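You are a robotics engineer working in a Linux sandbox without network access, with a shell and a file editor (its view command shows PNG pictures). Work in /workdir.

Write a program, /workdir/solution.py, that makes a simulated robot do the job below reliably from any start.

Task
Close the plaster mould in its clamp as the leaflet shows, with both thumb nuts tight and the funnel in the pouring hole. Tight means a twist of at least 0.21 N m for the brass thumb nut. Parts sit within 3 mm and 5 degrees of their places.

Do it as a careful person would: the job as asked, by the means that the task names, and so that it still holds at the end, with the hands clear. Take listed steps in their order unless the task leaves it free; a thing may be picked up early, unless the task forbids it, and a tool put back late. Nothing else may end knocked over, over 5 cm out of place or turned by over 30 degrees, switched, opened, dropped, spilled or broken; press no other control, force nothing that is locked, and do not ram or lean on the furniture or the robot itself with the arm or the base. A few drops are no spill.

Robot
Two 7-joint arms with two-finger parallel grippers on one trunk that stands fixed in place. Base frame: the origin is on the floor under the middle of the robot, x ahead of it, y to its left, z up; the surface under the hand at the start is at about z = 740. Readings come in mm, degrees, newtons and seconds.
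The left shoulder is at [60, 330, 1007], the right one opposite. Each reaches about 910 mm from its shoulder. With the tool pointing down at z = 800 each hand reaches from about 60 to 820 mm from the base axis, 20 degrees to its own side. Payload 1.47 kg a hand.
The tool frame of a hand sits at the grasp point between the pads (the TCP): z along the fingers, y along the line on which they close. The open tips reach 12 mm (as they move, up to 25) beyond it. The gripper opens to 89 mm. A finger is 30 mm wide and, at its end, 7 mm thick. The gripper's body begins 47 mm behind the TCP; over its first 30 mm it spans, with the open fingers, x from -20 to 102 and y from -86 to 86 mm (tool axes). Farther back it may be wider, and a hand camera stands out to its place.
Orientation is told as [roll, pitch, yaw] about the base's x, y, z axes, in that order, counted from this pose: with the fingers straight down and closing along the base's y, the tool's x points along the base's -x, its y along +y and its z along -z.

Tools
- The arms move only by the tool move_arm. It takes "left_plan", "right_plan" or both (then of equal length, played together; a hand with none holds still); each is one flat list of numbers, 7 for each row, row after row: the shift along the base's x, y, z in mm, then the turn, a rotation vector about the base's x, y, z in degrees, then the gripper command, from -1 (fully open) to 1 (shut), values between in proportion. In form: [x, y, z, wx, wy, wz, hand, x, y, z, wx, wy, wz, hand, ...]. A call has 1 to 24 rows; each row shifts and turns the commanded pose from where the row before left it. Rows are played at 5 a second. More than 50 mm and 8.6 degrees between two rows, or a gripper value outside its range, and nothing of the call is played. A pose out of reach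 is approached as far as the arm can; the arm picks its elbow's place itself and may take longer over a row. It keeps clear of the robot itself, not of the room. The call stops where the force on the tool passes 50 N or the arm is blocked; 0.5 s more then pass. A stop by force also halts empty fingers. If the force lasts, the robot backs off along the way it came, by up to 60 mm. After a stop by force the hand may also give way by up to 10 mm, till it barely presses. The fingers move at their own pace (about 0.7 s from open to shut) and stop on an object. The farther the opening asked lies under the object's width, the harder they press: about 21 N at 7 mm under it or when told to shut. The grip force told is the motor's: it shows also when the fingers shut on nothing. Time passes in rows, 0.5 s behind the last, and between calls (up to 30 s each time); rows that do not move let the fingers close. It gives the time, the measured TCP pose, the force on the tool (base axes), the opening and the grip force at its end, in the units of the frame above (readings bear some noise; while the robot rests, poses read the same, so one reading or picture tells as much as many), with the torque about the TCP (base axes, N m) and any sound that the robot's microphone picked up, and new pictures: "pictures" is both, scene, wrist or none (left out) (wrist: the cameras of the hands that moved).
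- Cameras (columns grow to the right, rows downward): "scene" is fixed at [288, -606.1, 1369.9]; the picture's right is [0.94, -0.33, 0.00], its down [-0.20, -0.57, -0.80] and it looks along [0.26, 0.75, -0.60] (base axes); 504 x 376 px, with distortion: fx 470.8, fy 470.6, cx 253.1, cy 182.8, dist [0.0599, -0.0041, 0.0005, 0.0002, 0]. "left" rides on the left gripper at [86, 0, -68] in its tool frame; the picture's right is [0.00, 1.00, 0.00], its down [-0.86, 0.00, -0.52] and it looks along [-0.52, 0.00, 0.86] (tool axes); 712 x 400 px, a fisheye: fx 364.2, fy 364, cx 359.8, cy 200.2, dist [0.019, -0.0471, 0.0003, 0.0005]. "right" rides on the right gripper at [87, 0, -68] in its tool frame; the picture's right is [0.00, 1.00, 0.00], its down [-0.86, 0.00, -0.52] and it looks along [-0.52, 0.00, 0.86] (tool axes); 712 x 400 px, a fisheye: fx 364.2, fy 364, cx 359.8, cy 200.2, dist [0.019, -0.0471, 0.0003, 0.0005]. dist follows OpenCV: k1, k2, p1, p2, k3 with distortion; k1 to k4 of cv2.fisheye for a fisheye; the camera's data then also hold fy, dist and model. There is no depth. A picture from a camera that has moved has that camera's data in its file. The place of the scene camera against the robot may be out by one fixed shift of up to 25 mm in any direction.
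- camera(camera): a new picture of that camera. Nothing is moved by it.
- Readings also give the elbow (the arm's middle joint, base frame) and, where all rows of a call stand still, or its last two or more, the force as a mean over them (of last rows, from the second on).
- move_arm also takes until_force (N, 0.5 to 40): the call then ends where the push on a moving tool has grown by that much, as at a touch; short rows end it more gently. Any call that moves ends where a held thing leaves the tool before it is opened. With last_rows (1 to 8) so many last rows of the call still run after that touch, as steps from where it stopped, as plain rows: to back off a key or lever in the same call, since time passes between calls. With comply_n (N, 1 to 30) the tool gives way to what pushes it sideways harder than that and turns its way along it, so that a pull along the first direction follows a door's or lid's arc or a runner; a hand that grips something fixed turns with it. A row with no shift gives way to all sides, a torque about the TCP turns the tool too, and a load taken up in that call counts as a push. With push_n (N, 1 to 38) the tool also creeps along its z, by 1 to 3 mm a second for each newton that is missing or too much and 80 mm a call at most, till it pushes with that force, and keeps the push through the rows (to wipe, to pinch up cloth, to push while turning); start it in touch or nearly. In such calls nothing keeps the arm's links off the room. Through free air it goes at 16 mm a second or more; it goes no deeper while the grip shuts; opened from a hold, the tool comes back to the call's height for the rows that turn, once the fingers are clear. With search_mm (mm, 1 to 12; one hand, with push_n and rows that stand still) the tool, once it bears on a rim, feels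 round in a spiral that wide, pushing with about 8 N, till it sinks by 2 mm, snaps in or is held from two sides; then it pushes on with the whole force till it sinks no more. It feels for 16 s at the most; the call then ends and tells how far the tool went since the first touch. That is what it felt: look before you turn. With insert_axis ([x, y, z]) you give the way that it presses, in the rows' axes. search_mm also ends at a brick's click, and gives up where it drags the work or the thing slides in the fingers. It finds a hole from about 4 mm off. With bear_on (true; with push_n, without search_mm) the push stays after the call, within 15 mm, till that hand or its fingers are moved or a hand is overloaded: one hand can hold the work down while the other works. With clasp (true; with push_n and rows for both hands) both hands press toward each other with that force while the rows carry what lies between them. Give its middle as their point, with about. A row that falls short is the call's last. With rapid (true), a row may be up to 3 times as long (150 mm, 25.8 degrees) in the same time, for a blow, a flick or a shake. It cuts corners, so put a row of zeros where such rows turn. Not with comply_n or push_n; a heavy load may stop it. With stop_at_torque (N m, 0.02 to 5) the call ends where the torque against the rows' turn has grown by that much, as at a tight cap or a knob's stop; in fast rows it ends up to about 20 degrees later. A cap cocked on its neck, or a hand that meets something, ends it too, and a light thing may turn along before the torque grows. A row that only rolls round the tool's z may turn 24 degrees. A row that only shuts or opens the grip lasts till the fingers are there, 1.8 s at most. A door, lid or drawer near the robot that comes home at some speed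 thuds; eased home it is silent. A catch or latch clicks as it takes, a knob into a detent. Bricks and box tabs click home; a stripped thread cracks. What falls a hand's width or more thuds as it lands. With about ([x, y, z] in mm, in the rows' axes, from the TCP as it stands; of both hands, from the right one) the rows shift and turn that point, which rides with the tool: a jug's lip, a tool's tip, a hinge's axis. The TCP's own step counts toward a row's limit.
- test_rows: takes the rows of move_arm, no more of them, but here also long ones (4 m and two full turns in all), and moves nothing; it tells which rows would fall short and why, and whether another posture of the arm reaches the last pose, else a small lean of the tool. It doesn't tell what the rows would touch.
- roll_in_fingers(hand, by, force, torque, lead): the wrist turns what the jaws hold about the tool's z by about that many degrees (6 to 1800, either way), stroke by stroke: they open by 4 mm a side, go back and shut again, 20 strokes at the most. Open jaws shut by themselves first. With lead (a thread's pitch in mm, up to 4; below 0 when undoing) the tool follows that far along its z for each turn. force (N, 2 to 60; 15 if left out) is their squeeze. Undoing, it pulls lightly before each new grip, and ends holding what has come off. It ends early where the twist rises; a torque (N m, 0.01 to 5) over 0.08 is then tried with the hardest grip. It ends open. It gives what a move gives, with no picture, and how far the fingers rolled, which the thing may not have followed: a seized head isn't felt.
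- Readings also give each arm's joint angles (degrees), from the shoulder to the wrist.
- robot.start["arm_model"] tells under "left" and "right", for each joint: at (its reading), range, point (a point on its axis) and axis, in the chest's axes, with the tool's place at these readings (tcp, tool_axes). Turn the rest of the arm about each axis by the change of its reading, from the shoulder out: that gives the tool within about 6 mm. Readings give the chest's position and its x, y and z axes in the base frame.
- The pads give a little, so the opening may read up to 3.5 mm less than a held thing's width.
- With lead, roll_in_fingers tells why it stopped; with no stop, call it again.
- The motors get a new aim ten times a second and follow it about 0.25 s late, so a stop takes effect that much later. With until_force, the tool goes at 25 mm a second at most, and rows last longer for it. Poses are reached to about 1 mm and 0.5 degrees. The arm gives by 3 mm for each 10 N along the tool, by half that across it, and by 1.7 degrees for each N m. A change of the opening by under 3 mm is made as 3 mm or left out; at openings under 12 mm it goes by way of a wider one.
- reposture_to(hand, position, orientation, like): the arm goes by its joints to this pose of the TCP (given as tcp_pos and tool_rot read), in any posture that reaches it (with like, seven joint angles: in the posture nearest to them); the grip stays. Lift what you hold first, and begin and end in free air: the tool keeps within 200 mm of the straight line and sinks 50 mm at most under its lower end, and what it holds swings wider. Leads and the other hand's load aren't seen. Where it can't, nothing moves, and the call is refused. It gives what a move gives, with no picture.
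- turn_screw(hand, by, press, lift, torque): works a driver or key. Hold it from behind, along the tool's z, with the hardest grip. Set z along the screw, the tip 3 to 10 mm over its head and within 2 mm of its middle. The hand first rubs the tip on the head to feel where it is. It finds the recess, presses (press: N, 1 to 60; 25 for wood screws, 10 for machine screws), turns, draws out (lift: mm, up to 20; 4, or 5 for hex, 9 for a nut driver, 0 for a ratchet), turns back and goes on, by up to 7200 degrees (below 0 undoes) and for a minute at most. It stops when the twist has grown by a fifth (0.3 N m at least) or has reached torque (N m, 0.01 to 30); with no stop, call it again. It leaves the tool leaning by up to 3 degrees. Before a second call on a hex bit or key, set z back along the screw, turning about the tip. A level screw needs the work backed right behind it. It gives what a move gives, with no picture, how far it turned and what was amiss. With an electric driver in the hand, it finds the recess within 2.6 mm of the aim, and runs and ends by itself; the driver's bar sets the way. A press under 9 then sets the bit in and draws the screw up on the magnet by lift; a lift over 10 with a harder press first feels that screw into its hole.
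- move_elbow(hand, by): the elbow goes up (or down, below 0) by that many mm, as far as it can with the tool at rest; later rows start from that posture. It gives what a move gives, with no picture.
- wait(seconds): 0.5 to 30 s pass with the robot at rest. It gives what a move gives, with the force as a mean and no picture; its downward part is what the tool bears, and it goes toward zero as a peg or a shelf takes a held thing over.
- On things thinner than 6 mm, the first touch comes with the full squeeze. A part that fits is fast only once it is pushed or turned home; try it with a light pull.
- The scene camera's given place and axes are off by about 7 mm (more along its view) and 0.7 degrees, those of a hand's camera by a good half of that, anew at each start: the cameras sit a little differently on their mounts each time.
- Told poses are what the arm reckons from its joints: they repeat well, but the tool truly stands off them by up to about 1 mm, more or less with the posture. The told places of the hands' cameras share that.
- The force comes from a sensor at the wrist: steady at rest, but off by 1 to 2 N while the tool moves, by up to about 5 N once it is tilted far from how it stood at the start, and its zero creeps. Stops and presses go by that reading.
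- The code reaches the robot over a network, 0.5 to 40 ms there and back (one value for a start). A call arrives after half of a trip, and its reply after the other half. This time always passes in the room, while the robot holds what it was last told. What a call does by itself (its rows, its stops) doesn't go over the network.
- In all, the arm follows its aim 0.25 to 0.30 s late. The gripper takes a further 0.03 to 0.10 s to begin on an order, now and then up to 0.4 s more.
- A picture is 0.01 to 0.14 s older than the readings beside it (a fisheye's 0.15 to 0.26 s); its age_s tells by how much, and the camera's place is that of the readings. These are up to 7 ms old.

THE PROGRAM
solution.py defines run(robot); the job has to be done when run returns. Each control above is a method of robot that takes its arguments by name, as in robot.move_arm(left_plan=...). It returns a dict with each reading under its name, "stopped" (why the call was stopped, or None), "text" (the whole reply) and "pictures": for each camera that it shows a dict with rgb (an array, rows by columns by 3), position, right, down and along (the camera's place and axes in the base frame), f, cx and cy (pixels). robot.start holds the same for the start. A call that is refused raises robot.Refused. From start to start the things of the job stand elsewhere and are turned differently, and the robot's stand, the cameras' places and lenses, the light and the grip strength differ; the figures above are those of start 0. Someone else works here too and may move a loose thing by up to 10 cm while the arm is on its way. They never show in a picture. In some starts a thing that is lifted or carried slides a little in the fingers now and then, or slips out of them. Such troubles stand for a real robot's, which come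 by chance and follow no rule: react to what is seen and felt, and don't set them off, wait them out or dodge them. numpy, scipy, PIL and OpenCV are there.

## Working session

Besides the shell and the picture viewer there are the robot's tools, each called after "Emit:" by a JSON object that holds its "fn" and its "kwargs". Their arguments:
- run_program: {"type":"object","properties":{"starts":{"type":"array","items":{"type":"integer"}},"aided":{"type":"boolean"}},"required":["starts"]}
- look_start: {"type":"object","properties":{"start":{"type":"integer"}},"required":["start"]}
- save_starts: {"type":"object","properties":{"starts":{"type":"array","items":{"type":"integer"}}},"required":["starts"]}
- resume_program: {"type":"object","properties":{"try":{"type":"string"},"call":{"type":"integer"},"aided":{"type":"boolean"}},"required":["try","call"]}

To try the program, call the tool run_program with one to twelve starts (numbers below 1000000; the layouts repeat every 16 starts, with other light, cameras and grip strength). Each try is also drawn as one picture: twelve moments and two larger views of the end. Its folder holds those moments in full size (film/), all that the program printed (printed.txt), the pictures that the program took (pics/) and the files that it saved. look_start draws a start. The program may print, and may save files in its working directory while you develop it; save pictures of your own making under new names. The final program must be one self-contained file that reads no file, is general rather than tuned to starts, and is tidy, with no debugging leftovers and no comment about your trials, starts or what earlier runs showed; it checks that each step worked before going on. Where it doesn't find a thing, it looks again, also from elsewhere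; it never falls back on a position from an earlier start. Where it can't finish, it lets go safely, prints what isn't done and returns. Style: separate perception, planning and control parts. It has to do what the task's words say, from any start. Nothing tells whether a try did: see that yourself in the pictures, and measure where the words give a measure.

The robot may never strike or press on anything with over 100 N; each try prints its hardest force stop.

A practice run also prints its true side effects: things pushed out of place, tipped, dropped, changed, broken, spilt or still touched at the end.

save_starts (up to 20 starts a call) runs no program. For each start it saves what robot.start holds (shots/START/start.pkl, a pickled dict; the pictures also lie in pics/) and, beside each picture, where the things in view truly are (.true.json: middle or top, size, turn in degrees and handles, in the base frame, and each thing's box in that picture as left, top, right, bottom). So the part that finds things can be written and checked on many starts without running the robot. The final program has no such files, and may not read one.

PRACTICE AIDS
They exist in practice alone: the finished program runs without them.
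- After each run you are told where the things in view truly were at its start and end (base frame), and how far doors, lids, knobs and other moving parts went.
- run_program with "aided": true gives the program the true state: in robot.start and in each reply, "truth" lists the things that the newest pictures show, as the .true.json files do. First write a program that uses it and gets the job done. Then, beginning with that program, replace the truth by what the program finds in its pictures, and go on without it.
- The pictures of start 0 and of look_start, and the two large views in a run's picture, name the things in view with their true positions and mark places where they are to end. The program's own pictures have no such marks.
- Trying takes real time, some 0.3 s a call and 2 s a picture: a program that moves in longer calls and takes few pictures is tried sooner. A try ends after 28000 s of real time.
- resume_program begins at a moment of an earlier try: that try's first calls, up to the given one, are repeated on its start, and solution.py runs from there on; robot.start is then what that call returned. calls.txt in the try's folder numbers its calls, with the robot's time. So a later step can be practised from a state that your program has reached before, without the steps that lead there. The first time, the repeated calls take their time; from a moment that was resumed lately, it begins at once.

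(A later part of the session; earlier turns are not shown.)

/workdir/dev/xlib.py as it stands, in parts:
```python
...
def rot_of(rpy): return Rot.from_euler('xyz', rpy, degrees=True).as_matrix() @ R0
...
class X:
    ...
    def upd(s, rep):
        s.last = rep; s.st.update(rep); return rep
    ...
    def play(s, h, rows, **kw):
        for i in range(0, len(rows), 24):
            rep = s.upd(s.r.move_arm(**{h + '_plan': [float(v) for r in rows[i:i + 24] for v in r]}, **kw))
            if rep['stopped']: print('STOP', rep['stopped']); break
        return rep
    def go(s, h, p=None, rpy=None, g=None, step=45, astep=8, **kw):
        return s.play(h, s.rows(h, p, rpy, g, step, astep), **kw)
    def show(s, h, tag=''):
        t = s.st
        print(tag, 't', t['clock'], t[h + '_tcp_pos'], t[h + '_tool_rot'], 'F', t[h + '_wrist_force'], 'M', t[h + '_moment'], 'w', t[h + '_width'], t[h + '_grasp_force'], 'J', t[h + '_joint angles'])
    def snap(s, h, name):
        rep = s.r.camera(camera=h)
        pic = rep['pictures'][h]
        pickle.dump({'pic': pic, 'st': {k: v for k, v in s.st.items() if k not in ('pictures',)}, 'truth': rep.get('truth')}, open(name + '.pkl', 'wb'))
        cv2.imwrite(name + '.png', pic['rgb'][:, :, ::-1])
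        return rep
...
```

View /workdir/pics/c1.png

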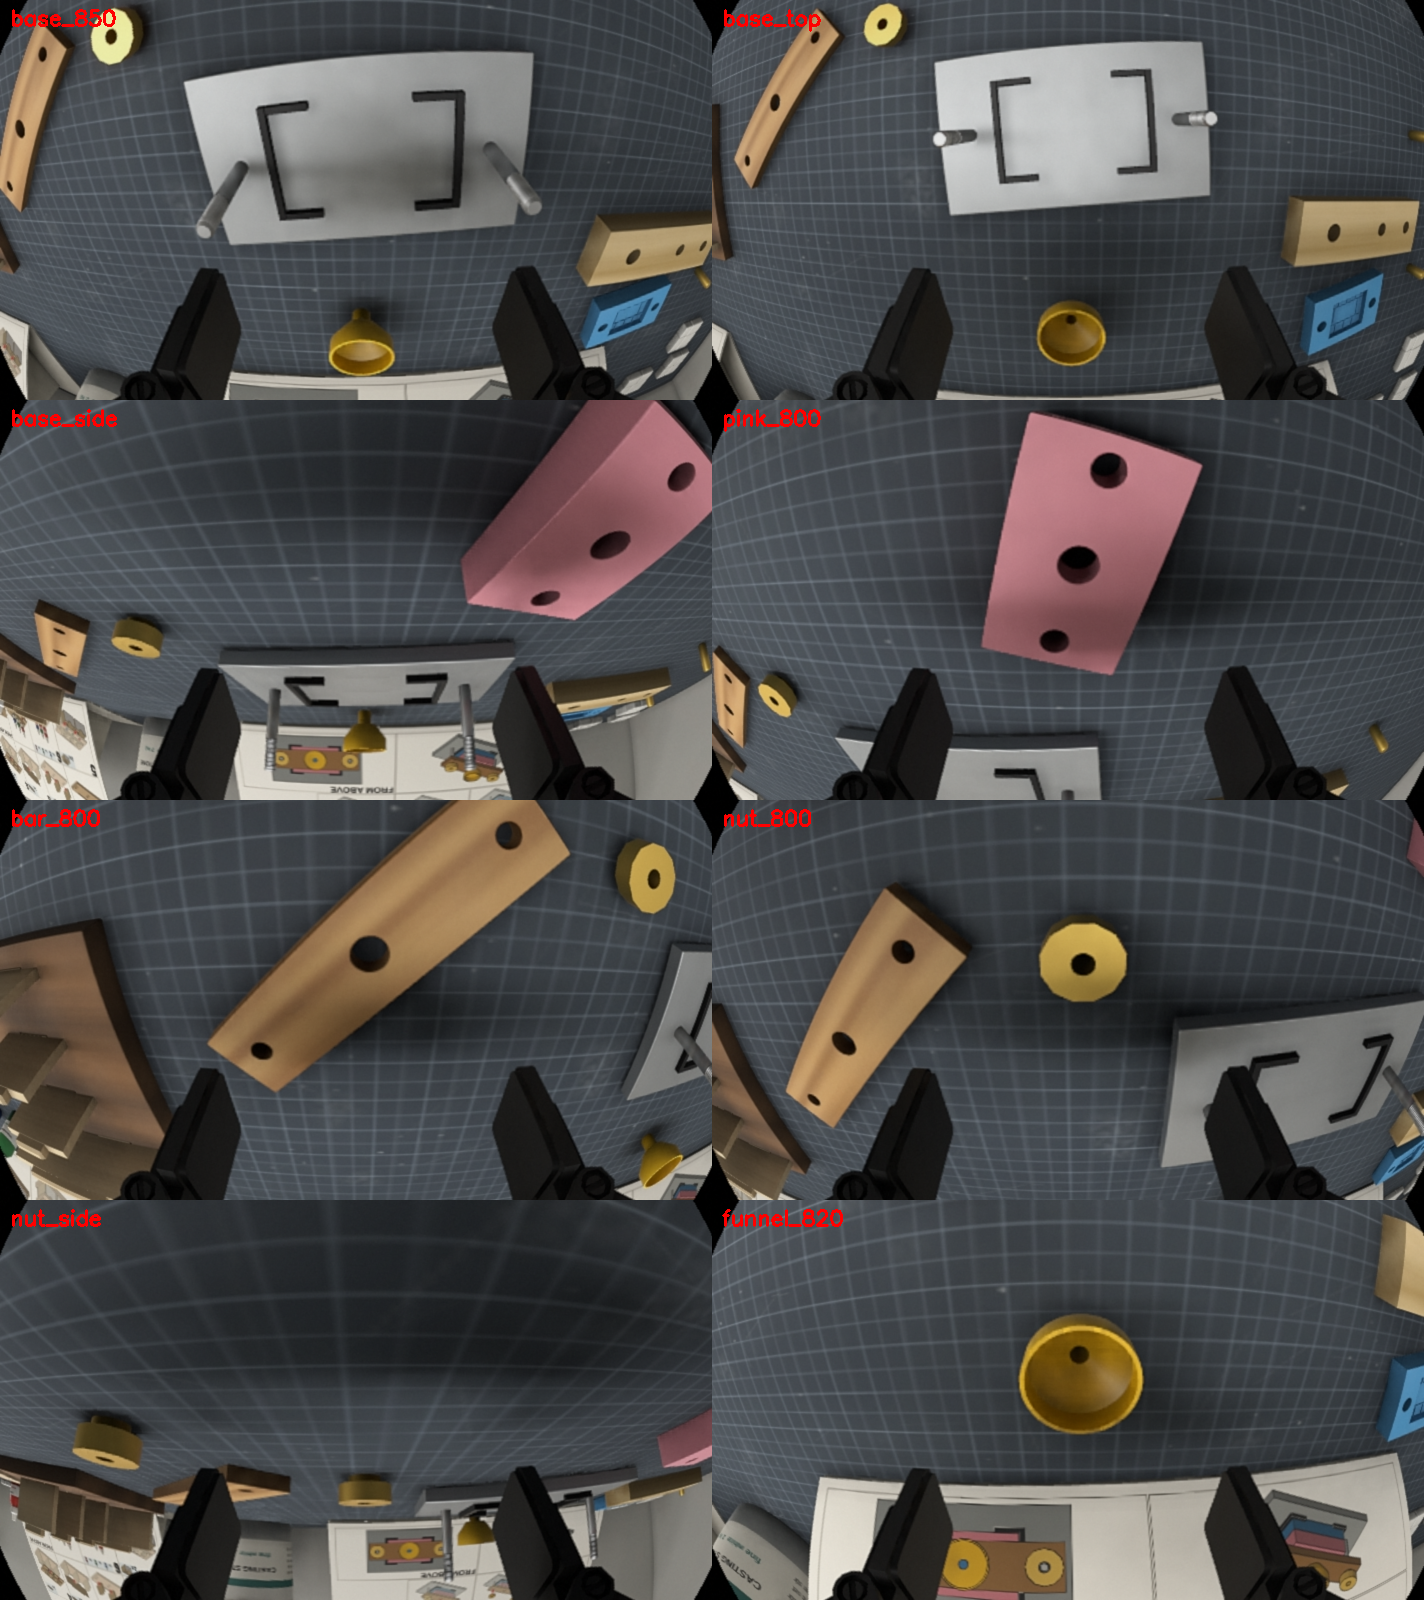

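View /workdir/pics/c2.png

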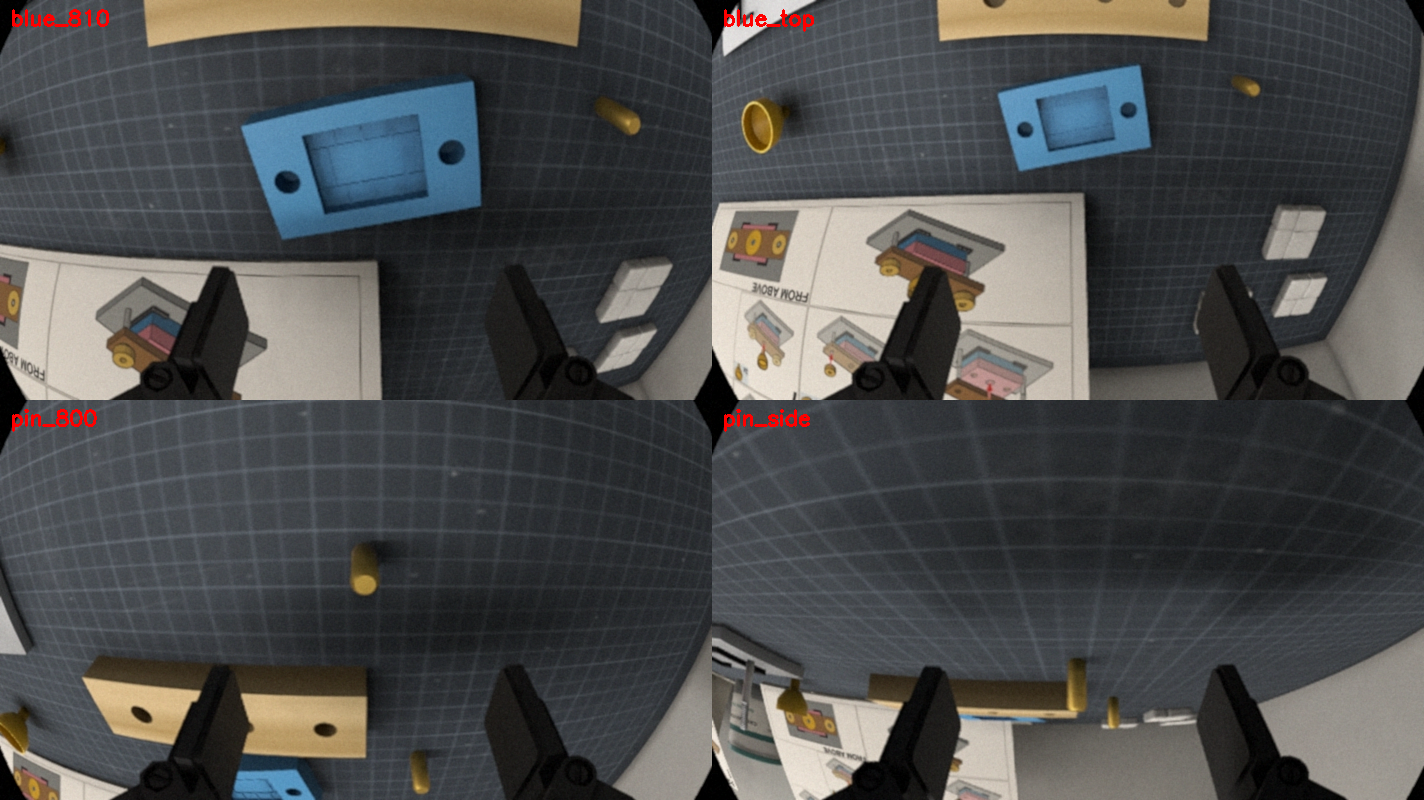

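```bash
cd /workdir; cat > dev/cam.py <<'E'
import numpy as np, cv2, pickle, json
from scipy.spatial.transform import Rotation as Rot
class V:
    def __init__(s, pic, delta=np.zeros(6)):
        s.pic = pic; s.rgb = pic['rgb']
        s.R0 = np.array([pic['right'], pic['down'], pic['along']], float).T
        u, _, vt = np.linalg.svd(s.R0); s.R0 = u @ vt
        s.C0 = np.array(pic['position'], float); s.set(delta)
        s.f = np.array([pic['f'], pic['fy']]); s.c = np.array([pic['cx'], pic['cy']]); s.k = np.array(pic['dist'])
    def set(s, d):
        s.R = s.R0 @ Rot.from_rotvec(d[3:], degrees=True).as_matrix(); s.C = s.C0 + s.R0 @ d[:3]
    def proj(s, P):
        q = (np.asarray(P, float) - s.C) @ s.R
        r = np.hypot(q[..., 0], q[..., 1]) + 1e-12; t = np.arctan2(r, q[..., 2]); t2 = t * t
        td = t * (1 + t2 * (s.k[0] + t2 * (s.k[1] + t2 * (s.k[2] + t2 * s.k[3]))))
        return q[..., :2] * (td / r)[..., None] * s.f + s.c
    def ray(s, uv):
        m = (np.asarray(uv, float) - s.c) / s.f; td = np.linalg.norm(m, axis=-1) + 1e-12; t = td.copy()
        for _ in range(15):
            t2 = t * t; t = td / (1 + t2 * (s.k[0] + t2 * (s.k[1] + t2 * (s.k[2] + t2 * s.k[3]))))
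        d = np.concatenate([m * (np.sin(t) / td)[..., None], np.cos(t)[..., None]], -1)
        return d @ s.R.T
    def hit(s, uv, z):
        d = s.ray(uv); return s.C + d * ((z - s.C[2]) / d[..., 2])[..., None]
    def rect(s, c, z, yaw, half, ppm):
        a = np.radians(yaw); u = np.arange(-half[0], half[0], 1 / ppm); v = np.arange(-half[1], half[1], 1 / ppm)
        U, W = np.meshgrid(u, -v)
        P = np.stack([c[0] + U * np.cos(a) - W * np.sin(a), c[1] + U * np.sin(a) + W * np.cos(a), np.full_like(U, z)], -1)
        uv = s.proj(P).astype(np.float32)
        return cv2.remap(s.rgb, uv[..., 0], uv[..., 1], cv2.INTER_CUBIC)
def load(p, delta=np.zeros(6)):
    d = pickle.load(open(p, 'rb')); v = V(d['pic'], delta); v.st = d['st']; v.truth = d['truth']; return v
def ticks(im, half, ppm):
    im = im.copy()
    for u in range(-int(half[0]) // 10 * 10, int(half[0]) + 1, 10):
        X = int((u + half[0]) * ppm); cv2.line(im, (X, 0), (X, 12), (255, 0, 0), 1); cv2.putText(im, str(u), (X - 8, 24), 0, 0.35, (255, 0, 0), 1)
    for u in range(-int(half[1]) // 10 * 10, int(half[1]) + 1, 10):
        Y = int((u + half[1]) * ppm); cv2.line(im, (0, Y), (12, Y), (255, 0, 0), 1); cv2.putText(im, str(-u), (14, Y + 4), 0, 0.35, (255, 0, 0), 1)
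    return im
def save(p, im): cv2.imwrite(p, np.ascontiguousarray(im[:, :, ::-1]))
E
cd dev; python3 - <<'E'
from cam import *
D='/workdir/runs/005_start11/'
h=(100,60)
a=ticks(load(D+'base_850.pkl').rect((566,-84),748,-85,h,6),h,6)
h=(100,30)
b=ticks(load(D+'bar_850.pkl').rect((533,-324),750,-46,h,6),h,6)
h=(50,35)
c=ticks(load(D+'pink_800.pkl').rect((401,-14),758,-16,h,6),h,6)
d=ticks(load(D+'blue_810.pkl').rect((713,157),758,-79,h,6),h,6)
save('/workdir/pics/r1.png',np.vstack([a,b,np.hstack([c,d])]))
def crop(n,x0,y0,w,hh,k): return cv2.resize(load(D+n+'.pkl').rgb[y0:y0+hh,x0:x0+w][::-1,::-1],None,fx=k,fy=k,interpolation=cv2.INTER_CUBIC)
save('/workdir/pics/r2.png',np.vstack([np.hstack([crop('nut_side',60,190,100,100,4),crop('nut_side',315,240,100,100,4),crop('base_side',230,280,100,100,4)]),np.hstack([crop('base_side',315,280,100,100,4),crop('pin_side',315,235,100,100,4),crop('pin_800',315,120,100,100,4)])]))
E
```

```text
(no output)
```

View /workdir/pics/r1.png

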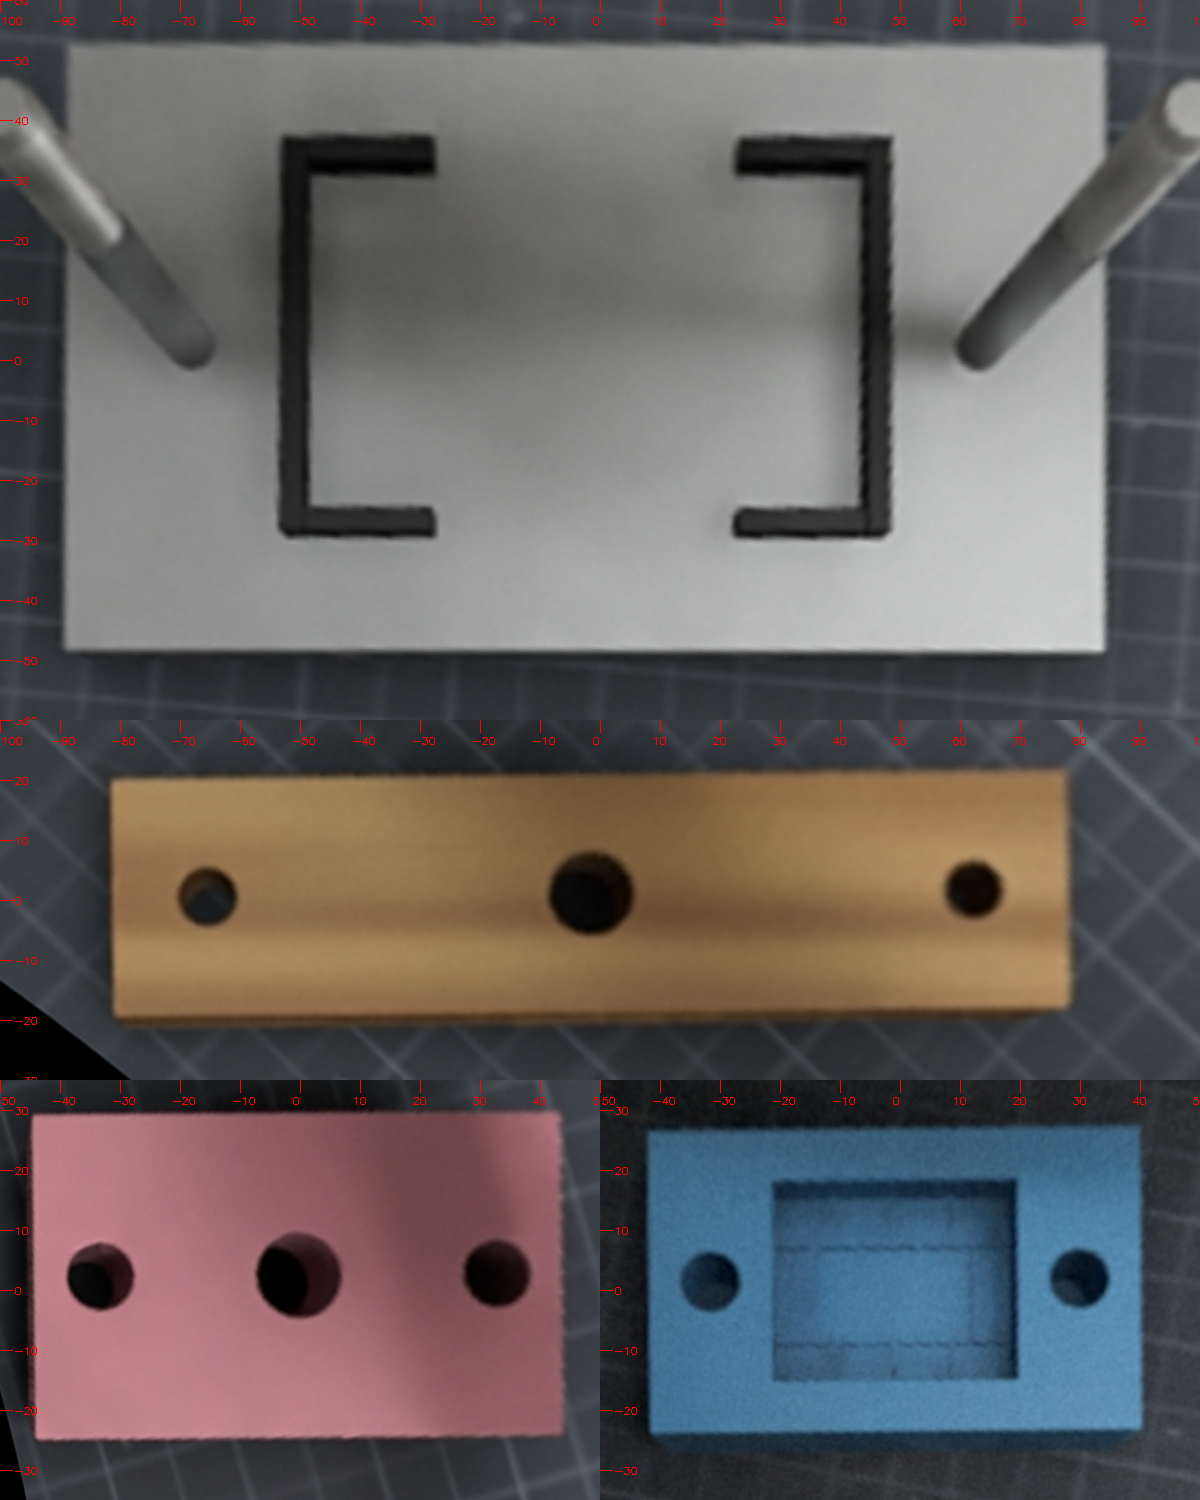

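View /workdir/pics/r2.png

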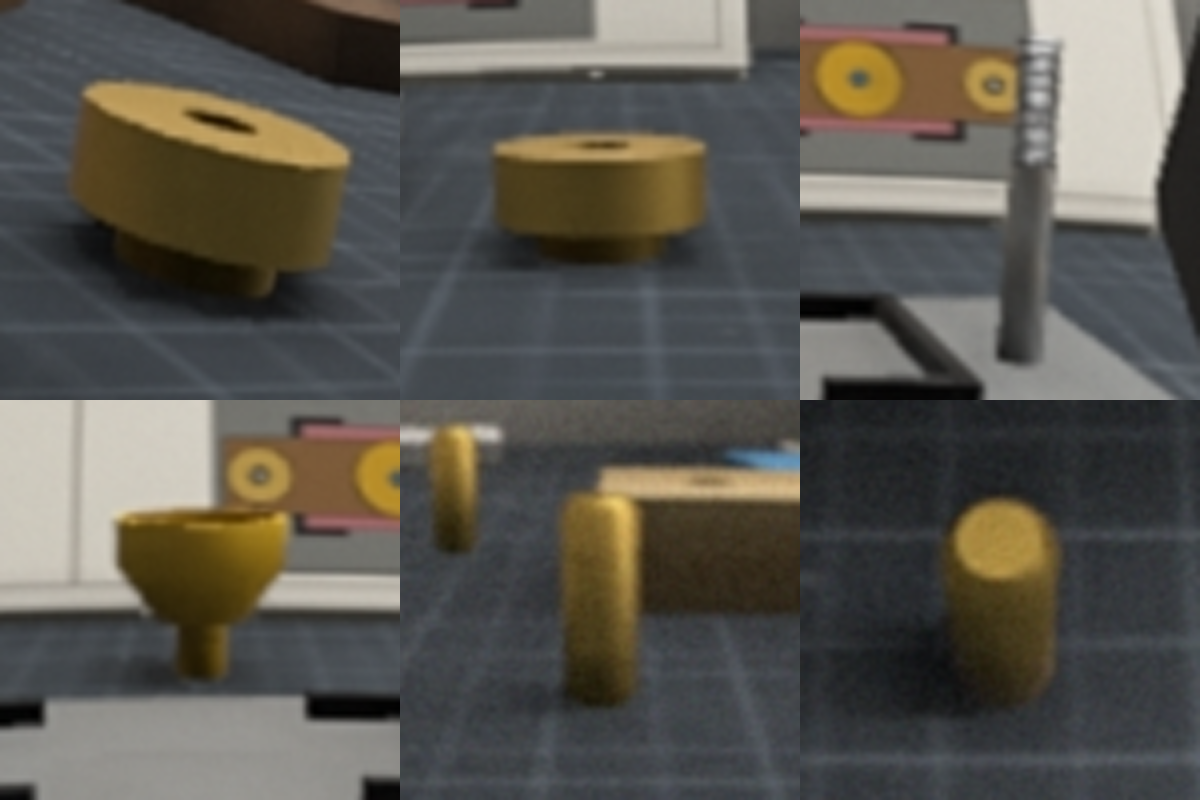

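```bash
cd /workdir; cat > dev/e3.py <<'E'
import time
def run(robot):
    x = X(robot)
    x.go('left', [400, 300, 1050])
    h = 'right'
    x.go(h, [560, -230, 900], [0, 0, 0]); x.show(h)
    for d in ([0,0,0],[0.3,0,0],[0.3,0,0],[0.3,0,0],[-0.3,0,0],[-0.3,0,0],[0,0.5,0],[0,-0.5,0],[0,0,-0.5],[0,0,0.5],[0,0,0]):
        x.play(h, [d + [0,0,0,-1]]); print(d, x.st['clock'], x.st[h+'_tcp_pos'], x.st[h+'_tool_rot'])
    for k in range(2):
        x.upd(robot.wait(seconds=0.5)); print('wait', x.st['clock'], x.st[h+'_tcp_pos'], x.st[h+'_tool_rot'])
    for d in ([0,0,0.3],[0,0,0.3],[0,0.3,0],[0.3,0,0]):
        x.play(h, [[0,0,0] + d + [-1]]); print(d, x.st[h+'_tcp_pos'], x.st[h+'_tool_rot'])
    for g in (-0.5, 0, 0.5, 0.8, 1):
        x.play(h, [[0,0,0,0,0,0,g]]); print(g, x.st['clock'], x.st[h+'_width'], x.st[h+'_grasp_force'])
        x.snap(h, 'fing_%d' % round(x.st[h+'_width']))
    for g in (1, 0.3, -0.3, -1):
        x.go(h, [640, -230, 790], [0,0,0], g=g)
        x.play(h, [[0,0,0,0,0,0,g]])
        rep = x.go(h, [640, -230, 745], step=2, until_force=3); x.show(h, 'touch')
        x.upd(robot.wait(seconds=0.5)); x.show(h, 'wait')
        x.go(h, [640, -230, 790])
    print(rep['text'])
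    print(robot.test_rows(right_plan=[200,0,0,0,0,0,-1]))
    B = np.array([566, -84])
    for h in ('right', 'left'):
        for i, (yaw, z, pitch, d) in enumerate([(0, 900, 0, 0), (0, 850, 0, 0), (-60, 860, 0, 0), (60, 860, 0, 0), (100, 860, 0, 0), (30, 880, -20, 0), (-30, 880, 15, 0), (-100, 860, 0, 0), (0, 960, 0, 0)]):
            R = rot_of([0, pitch, yaw]); cam = R @ [86, 0, -68]; look = R @ [-0.40, 0, 0.917]
            t = (z + cam[2] - 750) / -look[2]
            p = np.r_[B, 750] - look * t - cam
            x.go(h, p, [0, pitch, yaw]); x.upd(robot.wait(seconds=0.5)); x.show(h, str((yaw, p.round())))
            x.snap(h, 'cal_%s_%d' % (h, i))
        x.go(h, [400, -300 if h == 'right' else 300, 1050], [0,0,0]); x.show(h)
E
cat dev/xlib.py dev/e3.py > solution.py
```

```text
(no output)
```

Emit:
{"fn": "run_program", "kwargs": {"starts": [11]}}

```text
start 11: the program ran to its end; ended at 117 s after 106 calls; force stops 0; side effects: none; picture: runs/006_start11/film.png
truly, at the start (base frame, mm): mould clamp base middle [566.0, -84.0, 774.0], turned -85.0 degrees; blue mould half middle [713.0, 157.0, 749.0], turned -79.0 degrees; pink mould half middle [401.0, -14.0, 749.0], turned -16.0 degrees; clamp bar middle [533.0, -324.0, 745.0], turned -46.0 degrees; brass guide pin middle [551.0, 234.0, 754.0], turned 23.0 degrees; brass guide pin middle [686.0, 268.0, 754.0], turned 11.0 degrees; small yellow funnel middle [694.0, -86.0, 760.0], turned 53.0 degrees; brass thumb nut middle [492.0, -211.0, 747.0], turned 135.0 degrees; brass thumb nut middle [405.0, -313.0, 747.0], turned -121.0 degrees; pin holder middle [635.0, 155.0, 750.0], turned -90.0 degrees; fresh square cast middle [810.0, 350.0, 746.0], turned 178.0 degrees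; mould leaflet middle [872.0, -45.0, 873.0], turned -89.0 degrees; fresh square cast middle [900.0, 300.0, 746.0], turned 94.0 degrees; short upright panel middle [532.0, -515.0, 778.0], turned -90.0 degrees; fresh square cast middle [890.0, 390.0, 746.0], turned 87.0 degrees
truly, at the end (base frame, mm): mould clamp base middle [566.0, -84.0, 774.0], turned -85.0 degrees; blue mould half middle [713.0, 157.0, 749.0], turned -79.0 degrees; pink mould half middle [401.0, -14.0, 749.0], turned -16.0 degrees; clamp bar middle [533.0, -324.0, 745.0], turned -46.0 degrees; brass guide pin middle [551.0, 234.0, 754.0], turned 23.0 degrees; brass guide pin middle [686.0, 268.0, 754.0], turned 11.0 degrees; small yellow funnel middle [694.0, -86.0, 760.0], turned 53.0 degrees; brass thumb nut middle [492.0, -211.0, 747.0], turned 135.0 degrees; brass thumb nut middle [405.0, -313.0, 747.0], turned -121.0 degrees; pin holder middle [635.0, 155.0, 750.0], turned -90.0 degrees; short upright panel middle [532.0, -515.0, 778.0], turned -90.0 degrees; short upright panel middle [574.0, -515.0, 778.0], turned -90.0 degrees; short upright panel middle [616.0, -515.0, 778.0], turned -90.0 degrees; panel holder middle [595.0, -515.0, 748.0], turned -90.0 degrees; mould leaflet middle [872.0, -45.0, 873.0], turned -89.0 degrees; long back panel middle [658.0, -515.0, 778.0], turned -90.0 degrees
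.2] M [0.05, 0.0, -0.01] w 88.8 0.0 J [153.2, -81.1, -82.9, 78.0, -67.5, 100.7, -95.2]
(-100, array([565., -92., 860.])) t 77.0 [564.1, -92.5, 860.1] [0.3, 0.1, -100.0] F [0.2, -0.2, 0.0] M [0.03, 0.03, 0.0] w 88.8 0.1 J [146.0, -73.6, -88.3, 99.5, -73.8, 88.7, -14.4]
(0, array([531., -84., 960.])) t 81.2 [530.8, -84.0, 959.5] [0.1, -0.1, 0.0] F [0.0, -0.1, 0.0] M [0.01, 0.01, 0.0] w 88.8 0.0 J [147.5, -73.8, -73.6, 97.6, -71.4, 103.3, -110.4]
 t 83.0 [399.4, -300.0, 1051.0] [0.0, -0.1, 0.0] F [0.1, -0.4, 0.2] M [0.05, 0.03, 0.01] w 88.8 0.1 J [109.6, -81.9, -45.8, 121.8, -55.9, 120.8, -115.7]
(0, array([557., -84., 900.])) t 87.4 [557.3, -83.5, 901.1] [0.0, 0.0, 0.1] F [-0.1, 0.2, 0.1] M [-0.02, -0.03, 0.01] w 88.8 0.1 J [27.9, 39.9, 17.7, 72.9, -12.1, 69.0, -133.8]
(0, array([579., -84., 850.])) t 90.2 [578.8, -84.5, 849.4] [0.0, 0.0, 0.1] F [0.0, 0.2, 0.2] M [-0.03, 0.01, 0.01] w 88.8 0.1 J [27.9, 46.7, 16.9, 69.9, -13.5, 65.2, -134.6]
(-60, array([570., -91., 860.])) t 93.6 [570.1, -91.1, 860.2] [-0.1, -0.2, -60.0] F [-0.1, 0.1, 0.1] M [0.0, -0.02, 0.0] w 88.8 0.1 J [3.7, 65.9, 70.6, 67.3, -60.1, 82.7, -175.0]
(60, array([570., -77., 860.])) t 98.4 [570.3, -76.8, 859.8] [0.2, 0.2, 59.6] F [0.1, 0.0, 0.0] M [0.01, 0.02, 0.0] w 88.8 0.0 J [5.2, 56.9, 57.1, 71.3, -46.4, 75.3, -59.8]
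(100, array([565., -76., 860.])) t 101.2 [564.1, -75.6, 859.9] [0.1, 0.1, 100.0] F [0.1, 0.1, 0.0] M [-0.01, 0.02, 0.01] w 88.8 0.1 J [6.4, 53.1, 52.3, 74.3, -41.6, 72.0, -20.5]
(30, array([ 521., -110.,  880.])) t 104.8 [521.4, -111.1, 880.1] [-0.3, -19.9, 30.3] F [-0.1, 0.2, 0.1] M [-0.03, -0.01, -0.02] w 88.8 0.0 J [13.3, 48.2, 54.9, 82.4, -60.5, 75.6, -71.0]
(-30, array([ 594., -100.,  880.])) t 108.1 [577.8, -102.1, 880.0] [3.0, 7.8, -17.4] F [0.1, 0.2, -0.1] M [-0.02, 0.02, 0.01] w 88.8 0.0 J [31.3, 73.6, 56.3, 20.5, -51.8, 102.7, -149.2]
(-100, array([565., -92., 860.])) t 111.1 [570.8, -95.0, 869.3] [0.1, 4.3, -60.4] F [0.1, 0.1, 0.1] M [-0.01, 0.02, 0.0] w 88.8 0.0 J [9.8, 81.9, 97.2, 54.6, -87.2, 104.8, -175.3]
(0, array([531., -84., 960.])) t 114.4 [530.9, -84.2, 959.8] [0.0, 0.0, 0.0] F [0.0, 0.2, -0.2] M [-0.02, 0.0, -0.01] w 88.8 0.1 J [1.0, 75.9, 104.0, 68.7, -81.4, 107.8, -107.2]
STOP stopped in row 6 (left hand): the arm was blocked (upper arm on something outside); the commanded pose is now the measured one
 t 116.8 [480.4, 55.7, 992.7] [-0.5, -0.6, -0.4] F [-0.3, 0.4, 0.8] M [-0.04, -0.03, 0.01] w 88.8 0.0 J [-25.0, 83.9, 119.8, 100.6, -77.9, 117.2, -100.4]
```

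```bash
cd /workdir; head -c 7500 runs/006_start11/printed.txt | cut -c1-600
```

```text
 t 3.6 [560.3, -230.3, 900.0] [0.1, 0.1, 0.0] F [0.1, -0.2, 0.1] M [0.01, 0.02, 0.0] w 88.8 0.1 J [133.3, -24.3, -115.7, 112.8, -25.5, 58.9, -150.7]
[0, 0, 0] 4.4 [560.1, -230.0, 900.0] [0.1, 0.0, 0.0]
[0.3, 0, 0] 5.1 [560.2, -230.0, 900.0] [0.1, 0.0, 0.0]
[0.3, 0, 0] 5.9 [561.2, -230.1, 900.2] [0.1, 0.0, 0.0]
[0.3, 0, 0] 6.7 [561.2, -230.1, 900.3] [0.1, 0.0, 0.0]
[-0.3, 0, 0] 7.5 [561.2, -230.1, 900.3] [0.1, 0.0, 0.0]
[-0.3, 0, 0] 8.2 [560.1, -229.9, 900.4] [0.1, 0.0, 0.0]
[0, 0.5, 0] 9.0 [560.1, -229.9, 900.4] [0.1, 0.0, 0.0]
[0, -0.5, 0] 9.8 [560.1, -229.9, 900.4] [0.1, 0.0, 0.0]
[0, 0, -0.5] 10.5 [560.1, -229.9, 900.4] [0.1, 0.0, 0.0]
[0, 0, 0.5] 11.3 [560.1, -229.9, 900.4] [0.1, 0.0, 0.0]
[0, 0, 0] 12.1 [560.1, -229.9, 900.4] [0.1, 0.0, 0.0]
wait 13.1 [560.1, -229.9, 900.4] [0.1, 0.0, 0.0]
wait 14.1 [560.1, -229.9, 900.4] [0.1, 0.0, 0.0]
[0, 0, 0.3] [560.1, -229.9, 900.4] [0.1, 0.0, 0.0]
[0, 0, 0.3] [560.1, -229.9, 900.4] [0.1, 0.0, 0.5]
[0, 0.3, 0] [560.1, -229.8, 900.4] [0.1, 0.0, 0.5]
[0.3, 0, 0] [560.1, -229.9, 900.4] [0.1, 0.0, 0.5]
-0.5 18.1 66.8 0.1
0 19.1 43.9 0.1
0.5 20.1 22.0 0.0
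0.8 21.1 8.1 0.2
1 22.1 0.0 22.8
STOP stopped in row 15 (right hand): the force on the tool changed by as much as was asked; the commanded pose now lies on the row's line, as far along as the tool got
touch t 27.8 [640.2, -230.0, 765.2] [0.2, 0.0, 0.1] F [0.0, -0.3, 0.8] M [0.04, 0.02, 0.0] w 0.0 22.3 J [152.7, -49.1, -134.4, 96.5, -42.3, 53.1, -145.0]
wait t 28.9 [640.2, -230.0, 765.2] [0.1, -0.1, 0.1] F [-0.2, -0.2, 0.4] M [0.02, 0.0, 0.01] w 0.0 22.3 J [152.7, -49.1, -134.4, 96.5, -42.3, 53.1, -145.0]
STOP stopped in row 15 (right hand): the force on the tool changed by as much as was asked; the commanded pose now lies on the row's line, as far along as the tool got
touch t 35.1 [640.1, -229.8, 765.9] [0.1, -0.2, 0.1] F [0.2, -0.5, 0.7] M [0.04, 0.04, 0.01] w 30.8 0.0 J [151.9, -49.6, -133.2, 96.5, -43.6, 53.4, -144.2]
wait t 36.1 [640.1, -229.8, 765.9] [0.1, -0.3, 0.1] F [0.0, -0.2, 0.5] M [0.01, 0.01, 0.01] w 30.8 0.5 J [151.8, -49.6, -133.2, 96.6, -43.6, 53.4, -144.2]
STOP stopped in row 16 (right hand): the force on the tool changed by as much as was asked; the commanded pose now lies on the row's line, as far along as the tool got
touch t 42.9 [641.1, -230.6, 762.4] [-0.2, 0.1, 0.0] F [-0.2, -0.9, 1.1] M [0.05, -0.02, 0.0] w 58.0 0.1 J [151.6, -50.8, -132.4, 95.7, -45.0, 54.5, -143.6]
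wait t 43.9 [641.1, -230.3, 762.4] [-0.2, 0.1, 0.0] F [0.1, -0.8, 1.0] M [0.05, -0.03, -0.01] w 58.0 0.0 J [151.6, -50.8, -132.4, 95.7, -45.0, 54.5, -143.6]
STOP stopped in row 21 (right hand): the force on the tool changed by as much as was asked; the commanded pose now lies on the row's line, as far along as the tool got
touch t 51.4 [639.9, -229.3, 753.2] [0.2, 0.0, -0.4] F [-0.1, -0.3, 0.2] M [0.03, -0.01, 0.01] w 88.8 0.0 J [151.6, -51.7, -132.8, 96.1, -45.7, 53.3, -142.7]
wait t 52.5 [639.9, -229.1, 753.2] [0.2, 0.0, -0.4] F [0.0, -0.4, 0.3] M [0.04, 0.0, 0.0] w 88.8 0.0 J [151.6, -51.7, -132.8, 96.1, -45.7, 53.3, -142.7]
clock: 51.4
left_tcp_pos: [400.3, 299.9, 1049.3]
left_tool_rot: [0.0, 0.0, 0.1]
left_wrist_force: [0.0, 0.1, 0.1]
left_moment: [-0.01, -0.01, -0.01]
left_width: 88.8
left_grasp_force: 0.1
left_joint angles: [4.0, -26.9, 0.9, 128.9, 0.4, 77.9, -175.3]
left_elbow: [-25.1, 335.0, 1291.9]
right_tcp_pos: [639.9, -229.3, 753.2]
right_tool_rot: [0.2, 0.0, -0.4]
right_wrist_force: [-0.1, -0.3, 0.2]
right_moment: [0.03, -0.01, 0.01]
right_width: 88.8
right_grasp_force: 0.0
right_joint angles: [151.6, -51.7, -132.8, 96.1, -45.7, 53.3, -142.7]
right_elbow: [300.1, -416.1, 1161.2]
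right joints allow a turn about the tool's z of: [330.0, -40.0]
chest position: [0.1, 0.2, 1006.9]
chest axes: [[1.0, 0.0, 0.0], [0.0, 1.0, 0.0], [0.0, 0.0, 1.0]]
stopped in row 21 (right hand): the force on the tool changed by as much as was asked; the commanded pose now lies on the row's line, as far along as the tool got
{'stopped': None, 'text': 'right hand would fall short: row 1 (row 1: joint 1 at its end (1 is at the shoulder); short by 65.0 mm and 0.0 degrees; no clear posture reaches the last pose from here; it does with the tool turned by [0.0, -30.0, 0.0] degrees about the base axes)', 'right hand would fall short': 'row 1 (row 1: joint 1 at its end (1 is at the shoulder); short by 65.0 mm and 0.0 degrees; no clear posture reaches the last pose from here; it does with the tool turned by [0.0, -30.0, 0.0] degrees about the base axes)', 'pictures': {}}
(0, array([557., -84., 900.])) t 55.8 [557.5, -82.7, 900.6] [-0.3, -0.1, 0.4] F [0.1, -0.4, -0.2] M [0.06, 0.02, 0.0] w 88.8 0.1 J [156.4, -34.9, -118.5, 100.7, -33.9, 65.3, -131.8]
(0, array([579., -84., 850.])) t 57.8 [578.7, -84.3, 849.8] [0.3, 0.3, -0.1] F [-0.1, -0.2, -0.1] M [0.02, -0.01, 0.0] w 88.8 0.0 J [159.7, -42.3, -122.9, 98.3, -39.4, 62.0, -130.2]
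(-60, array([570., -91., 860.])) t 61.0 [570.4, -91.5, 860.0] [0.0, 0.0, -59.9] F [0.0, -0.3, 0.0] M [0.05, 0.0, 0.0] w 88.8 0.0 J [160.4, -36.6, -126.1, 101.5, -33.8, 59.7, -73.3]
(60, array([570., -77., 860.])) t 65.6 [570.2, -76.9, 860.6] [0.1, -0.3, 59.7] F [0.0, -0.3, -0.2] M [0.04, -0.01, 0.0] w 88.8 0.0 J [149.3, -69.1, -92.8, 96.4, -69.4, 84.9, -175.4]
(100, array([565., -76., 860.])) t 67.5 [569.9, -76.4, 860.6] [0.1, -0.2, 62.2] F [-0.1, -0.1, -0.1] M [0.02, -0.01, 0.01] w 88.8 0.0 J [150.2, -82.3, -82.1, 95.7, -81.4, 96.8, -175.3]
(30, array([ 521., -110.,  880.])) t 70.2 [519.8, -110.1, 880.0] [0.0, -20.1, 30.0] F [-0.1, -0.2, 0.0] M [0.03, -0.01, 0.01] w 88.8 0.0 J [126.4, -85.9, -78.0, 128.4, -93.7, 82.7, -134.0]
(-30, array([ 594., -100.,  880.])) t 73.6 [594.8, -100.2, 879.7] [-0.3, 15.0, -29.9] F [0.0, -0.4, 0.2] M [0.05, 0.0, -0.01] w 88.8 0.0 J [153.2, -81.1, -82.9, 78.0, -67.5, 100.7, -95.2]
(-100, array([565., -92., 860.])) t 77.0 [564.1, -92.5, 860.1] [0.3, 0.1, -100.0] F [0.2, -0.2, 0.0] M [0.03, 0.03, 0.0] w 88.8 0.1 J [146.0, -73.6, -88.3, 99.5, -73.8, 88.7, -14.4]
(0, array([531., -84., 960.])) t 81.2 [530.8, -84.0, 959.5] [0.1, -0.1, 0.0] F [0.0, -0.1, 0.0] M [0.01, 0.01, 0.0] w 88.8 0.0 J [147.5, -73.8, -73.6, 97.6, -71.4, 103.3, -110.4]
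 t 83.0 [399.4, -300.0, 1051.0] [0.0, -0.1, 0.0] F [0.1, -0.4, 0.2] M [0.05, 0.03, 0.01] w 88.8 0.1 J [109.6, -81.9, -45.8, 121.8, -55.9, 120.8, -115.7]
(0, array([557., -84., 900.])) t 87.4 [557.3, -83.5, 901.1] [0.0, 0.0, 0.1] F [-0.1, 0.2, 0.1] M [-0.02, -0.03, 0.01] w 88.8 0.1 J [27.9, 39.9, 17.7, 72.9, -12.1, 69.0, -133.8]
(0, array([579., -84., 850.])) t 90.2 [578.8, -84.5, 849.4] [0.0, 0.0, 0.1] F [0.0, 0.2, 0.2] M [-0.03, 0.01, 0.01] w 88.8 0.1 J [27.9, 46.7, 16.9, 69.9, -13.5, 65.2, -134.6]
(-60, array([570., -91., 860.])) t 93.6 [570.1, -91.1, 860.2] [-0.1, -0.2, -60.0] F [-0.1, 0.1, 0.1] M [0.0, -0.02, 0.0] w 88.8 0.1 J [3.7, 65.9, 70.6, 67.3, -60.1, 82.7, -175.0]
(60, array([570., -77., 860.])) t 98.4 [570.3, -76.8, 859.8] [0.2, 0.2, 59.6] F [0.1, 0.0, 0.0] M [0.01, 0.02, 0.0] w 88.8 0.0 J [5.2, 56.9, 57.1, 71.3, -46.4, 75.3, -59.8]
(100, array([565., -76., 860.])) t 101.2 [564.1, -75.6, 859.9] [0.1, 0.1, 100.0] F [0.1, 0.1, 0.0] M [-0.01, 0.02, 0.01] w 88.8 0.1 J [6.4, 53.1, 52.3, 74.3, -41.6, 72.0, -20.5]
(30, array([ 521., -110.,  880.])) t 104.8 [521.4, -111.1, 880.1] [-0.3, -19.9, 30.3] F [-0.1, 0.2, 0.1] M [-0.03, -0.01, -0.02] w 88.8 0.0 J [13.3, 48.2, 54.9, 82.4, -60.5, 75.6, -71.0]
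(-30, array([ 594., -100.,  880.])) t 108.1 [577.8, -102.1, 880.0] [3.0, 7.8, -17.4] F [0.1, 0.2, -0.1] M [-0.02, 0.
```

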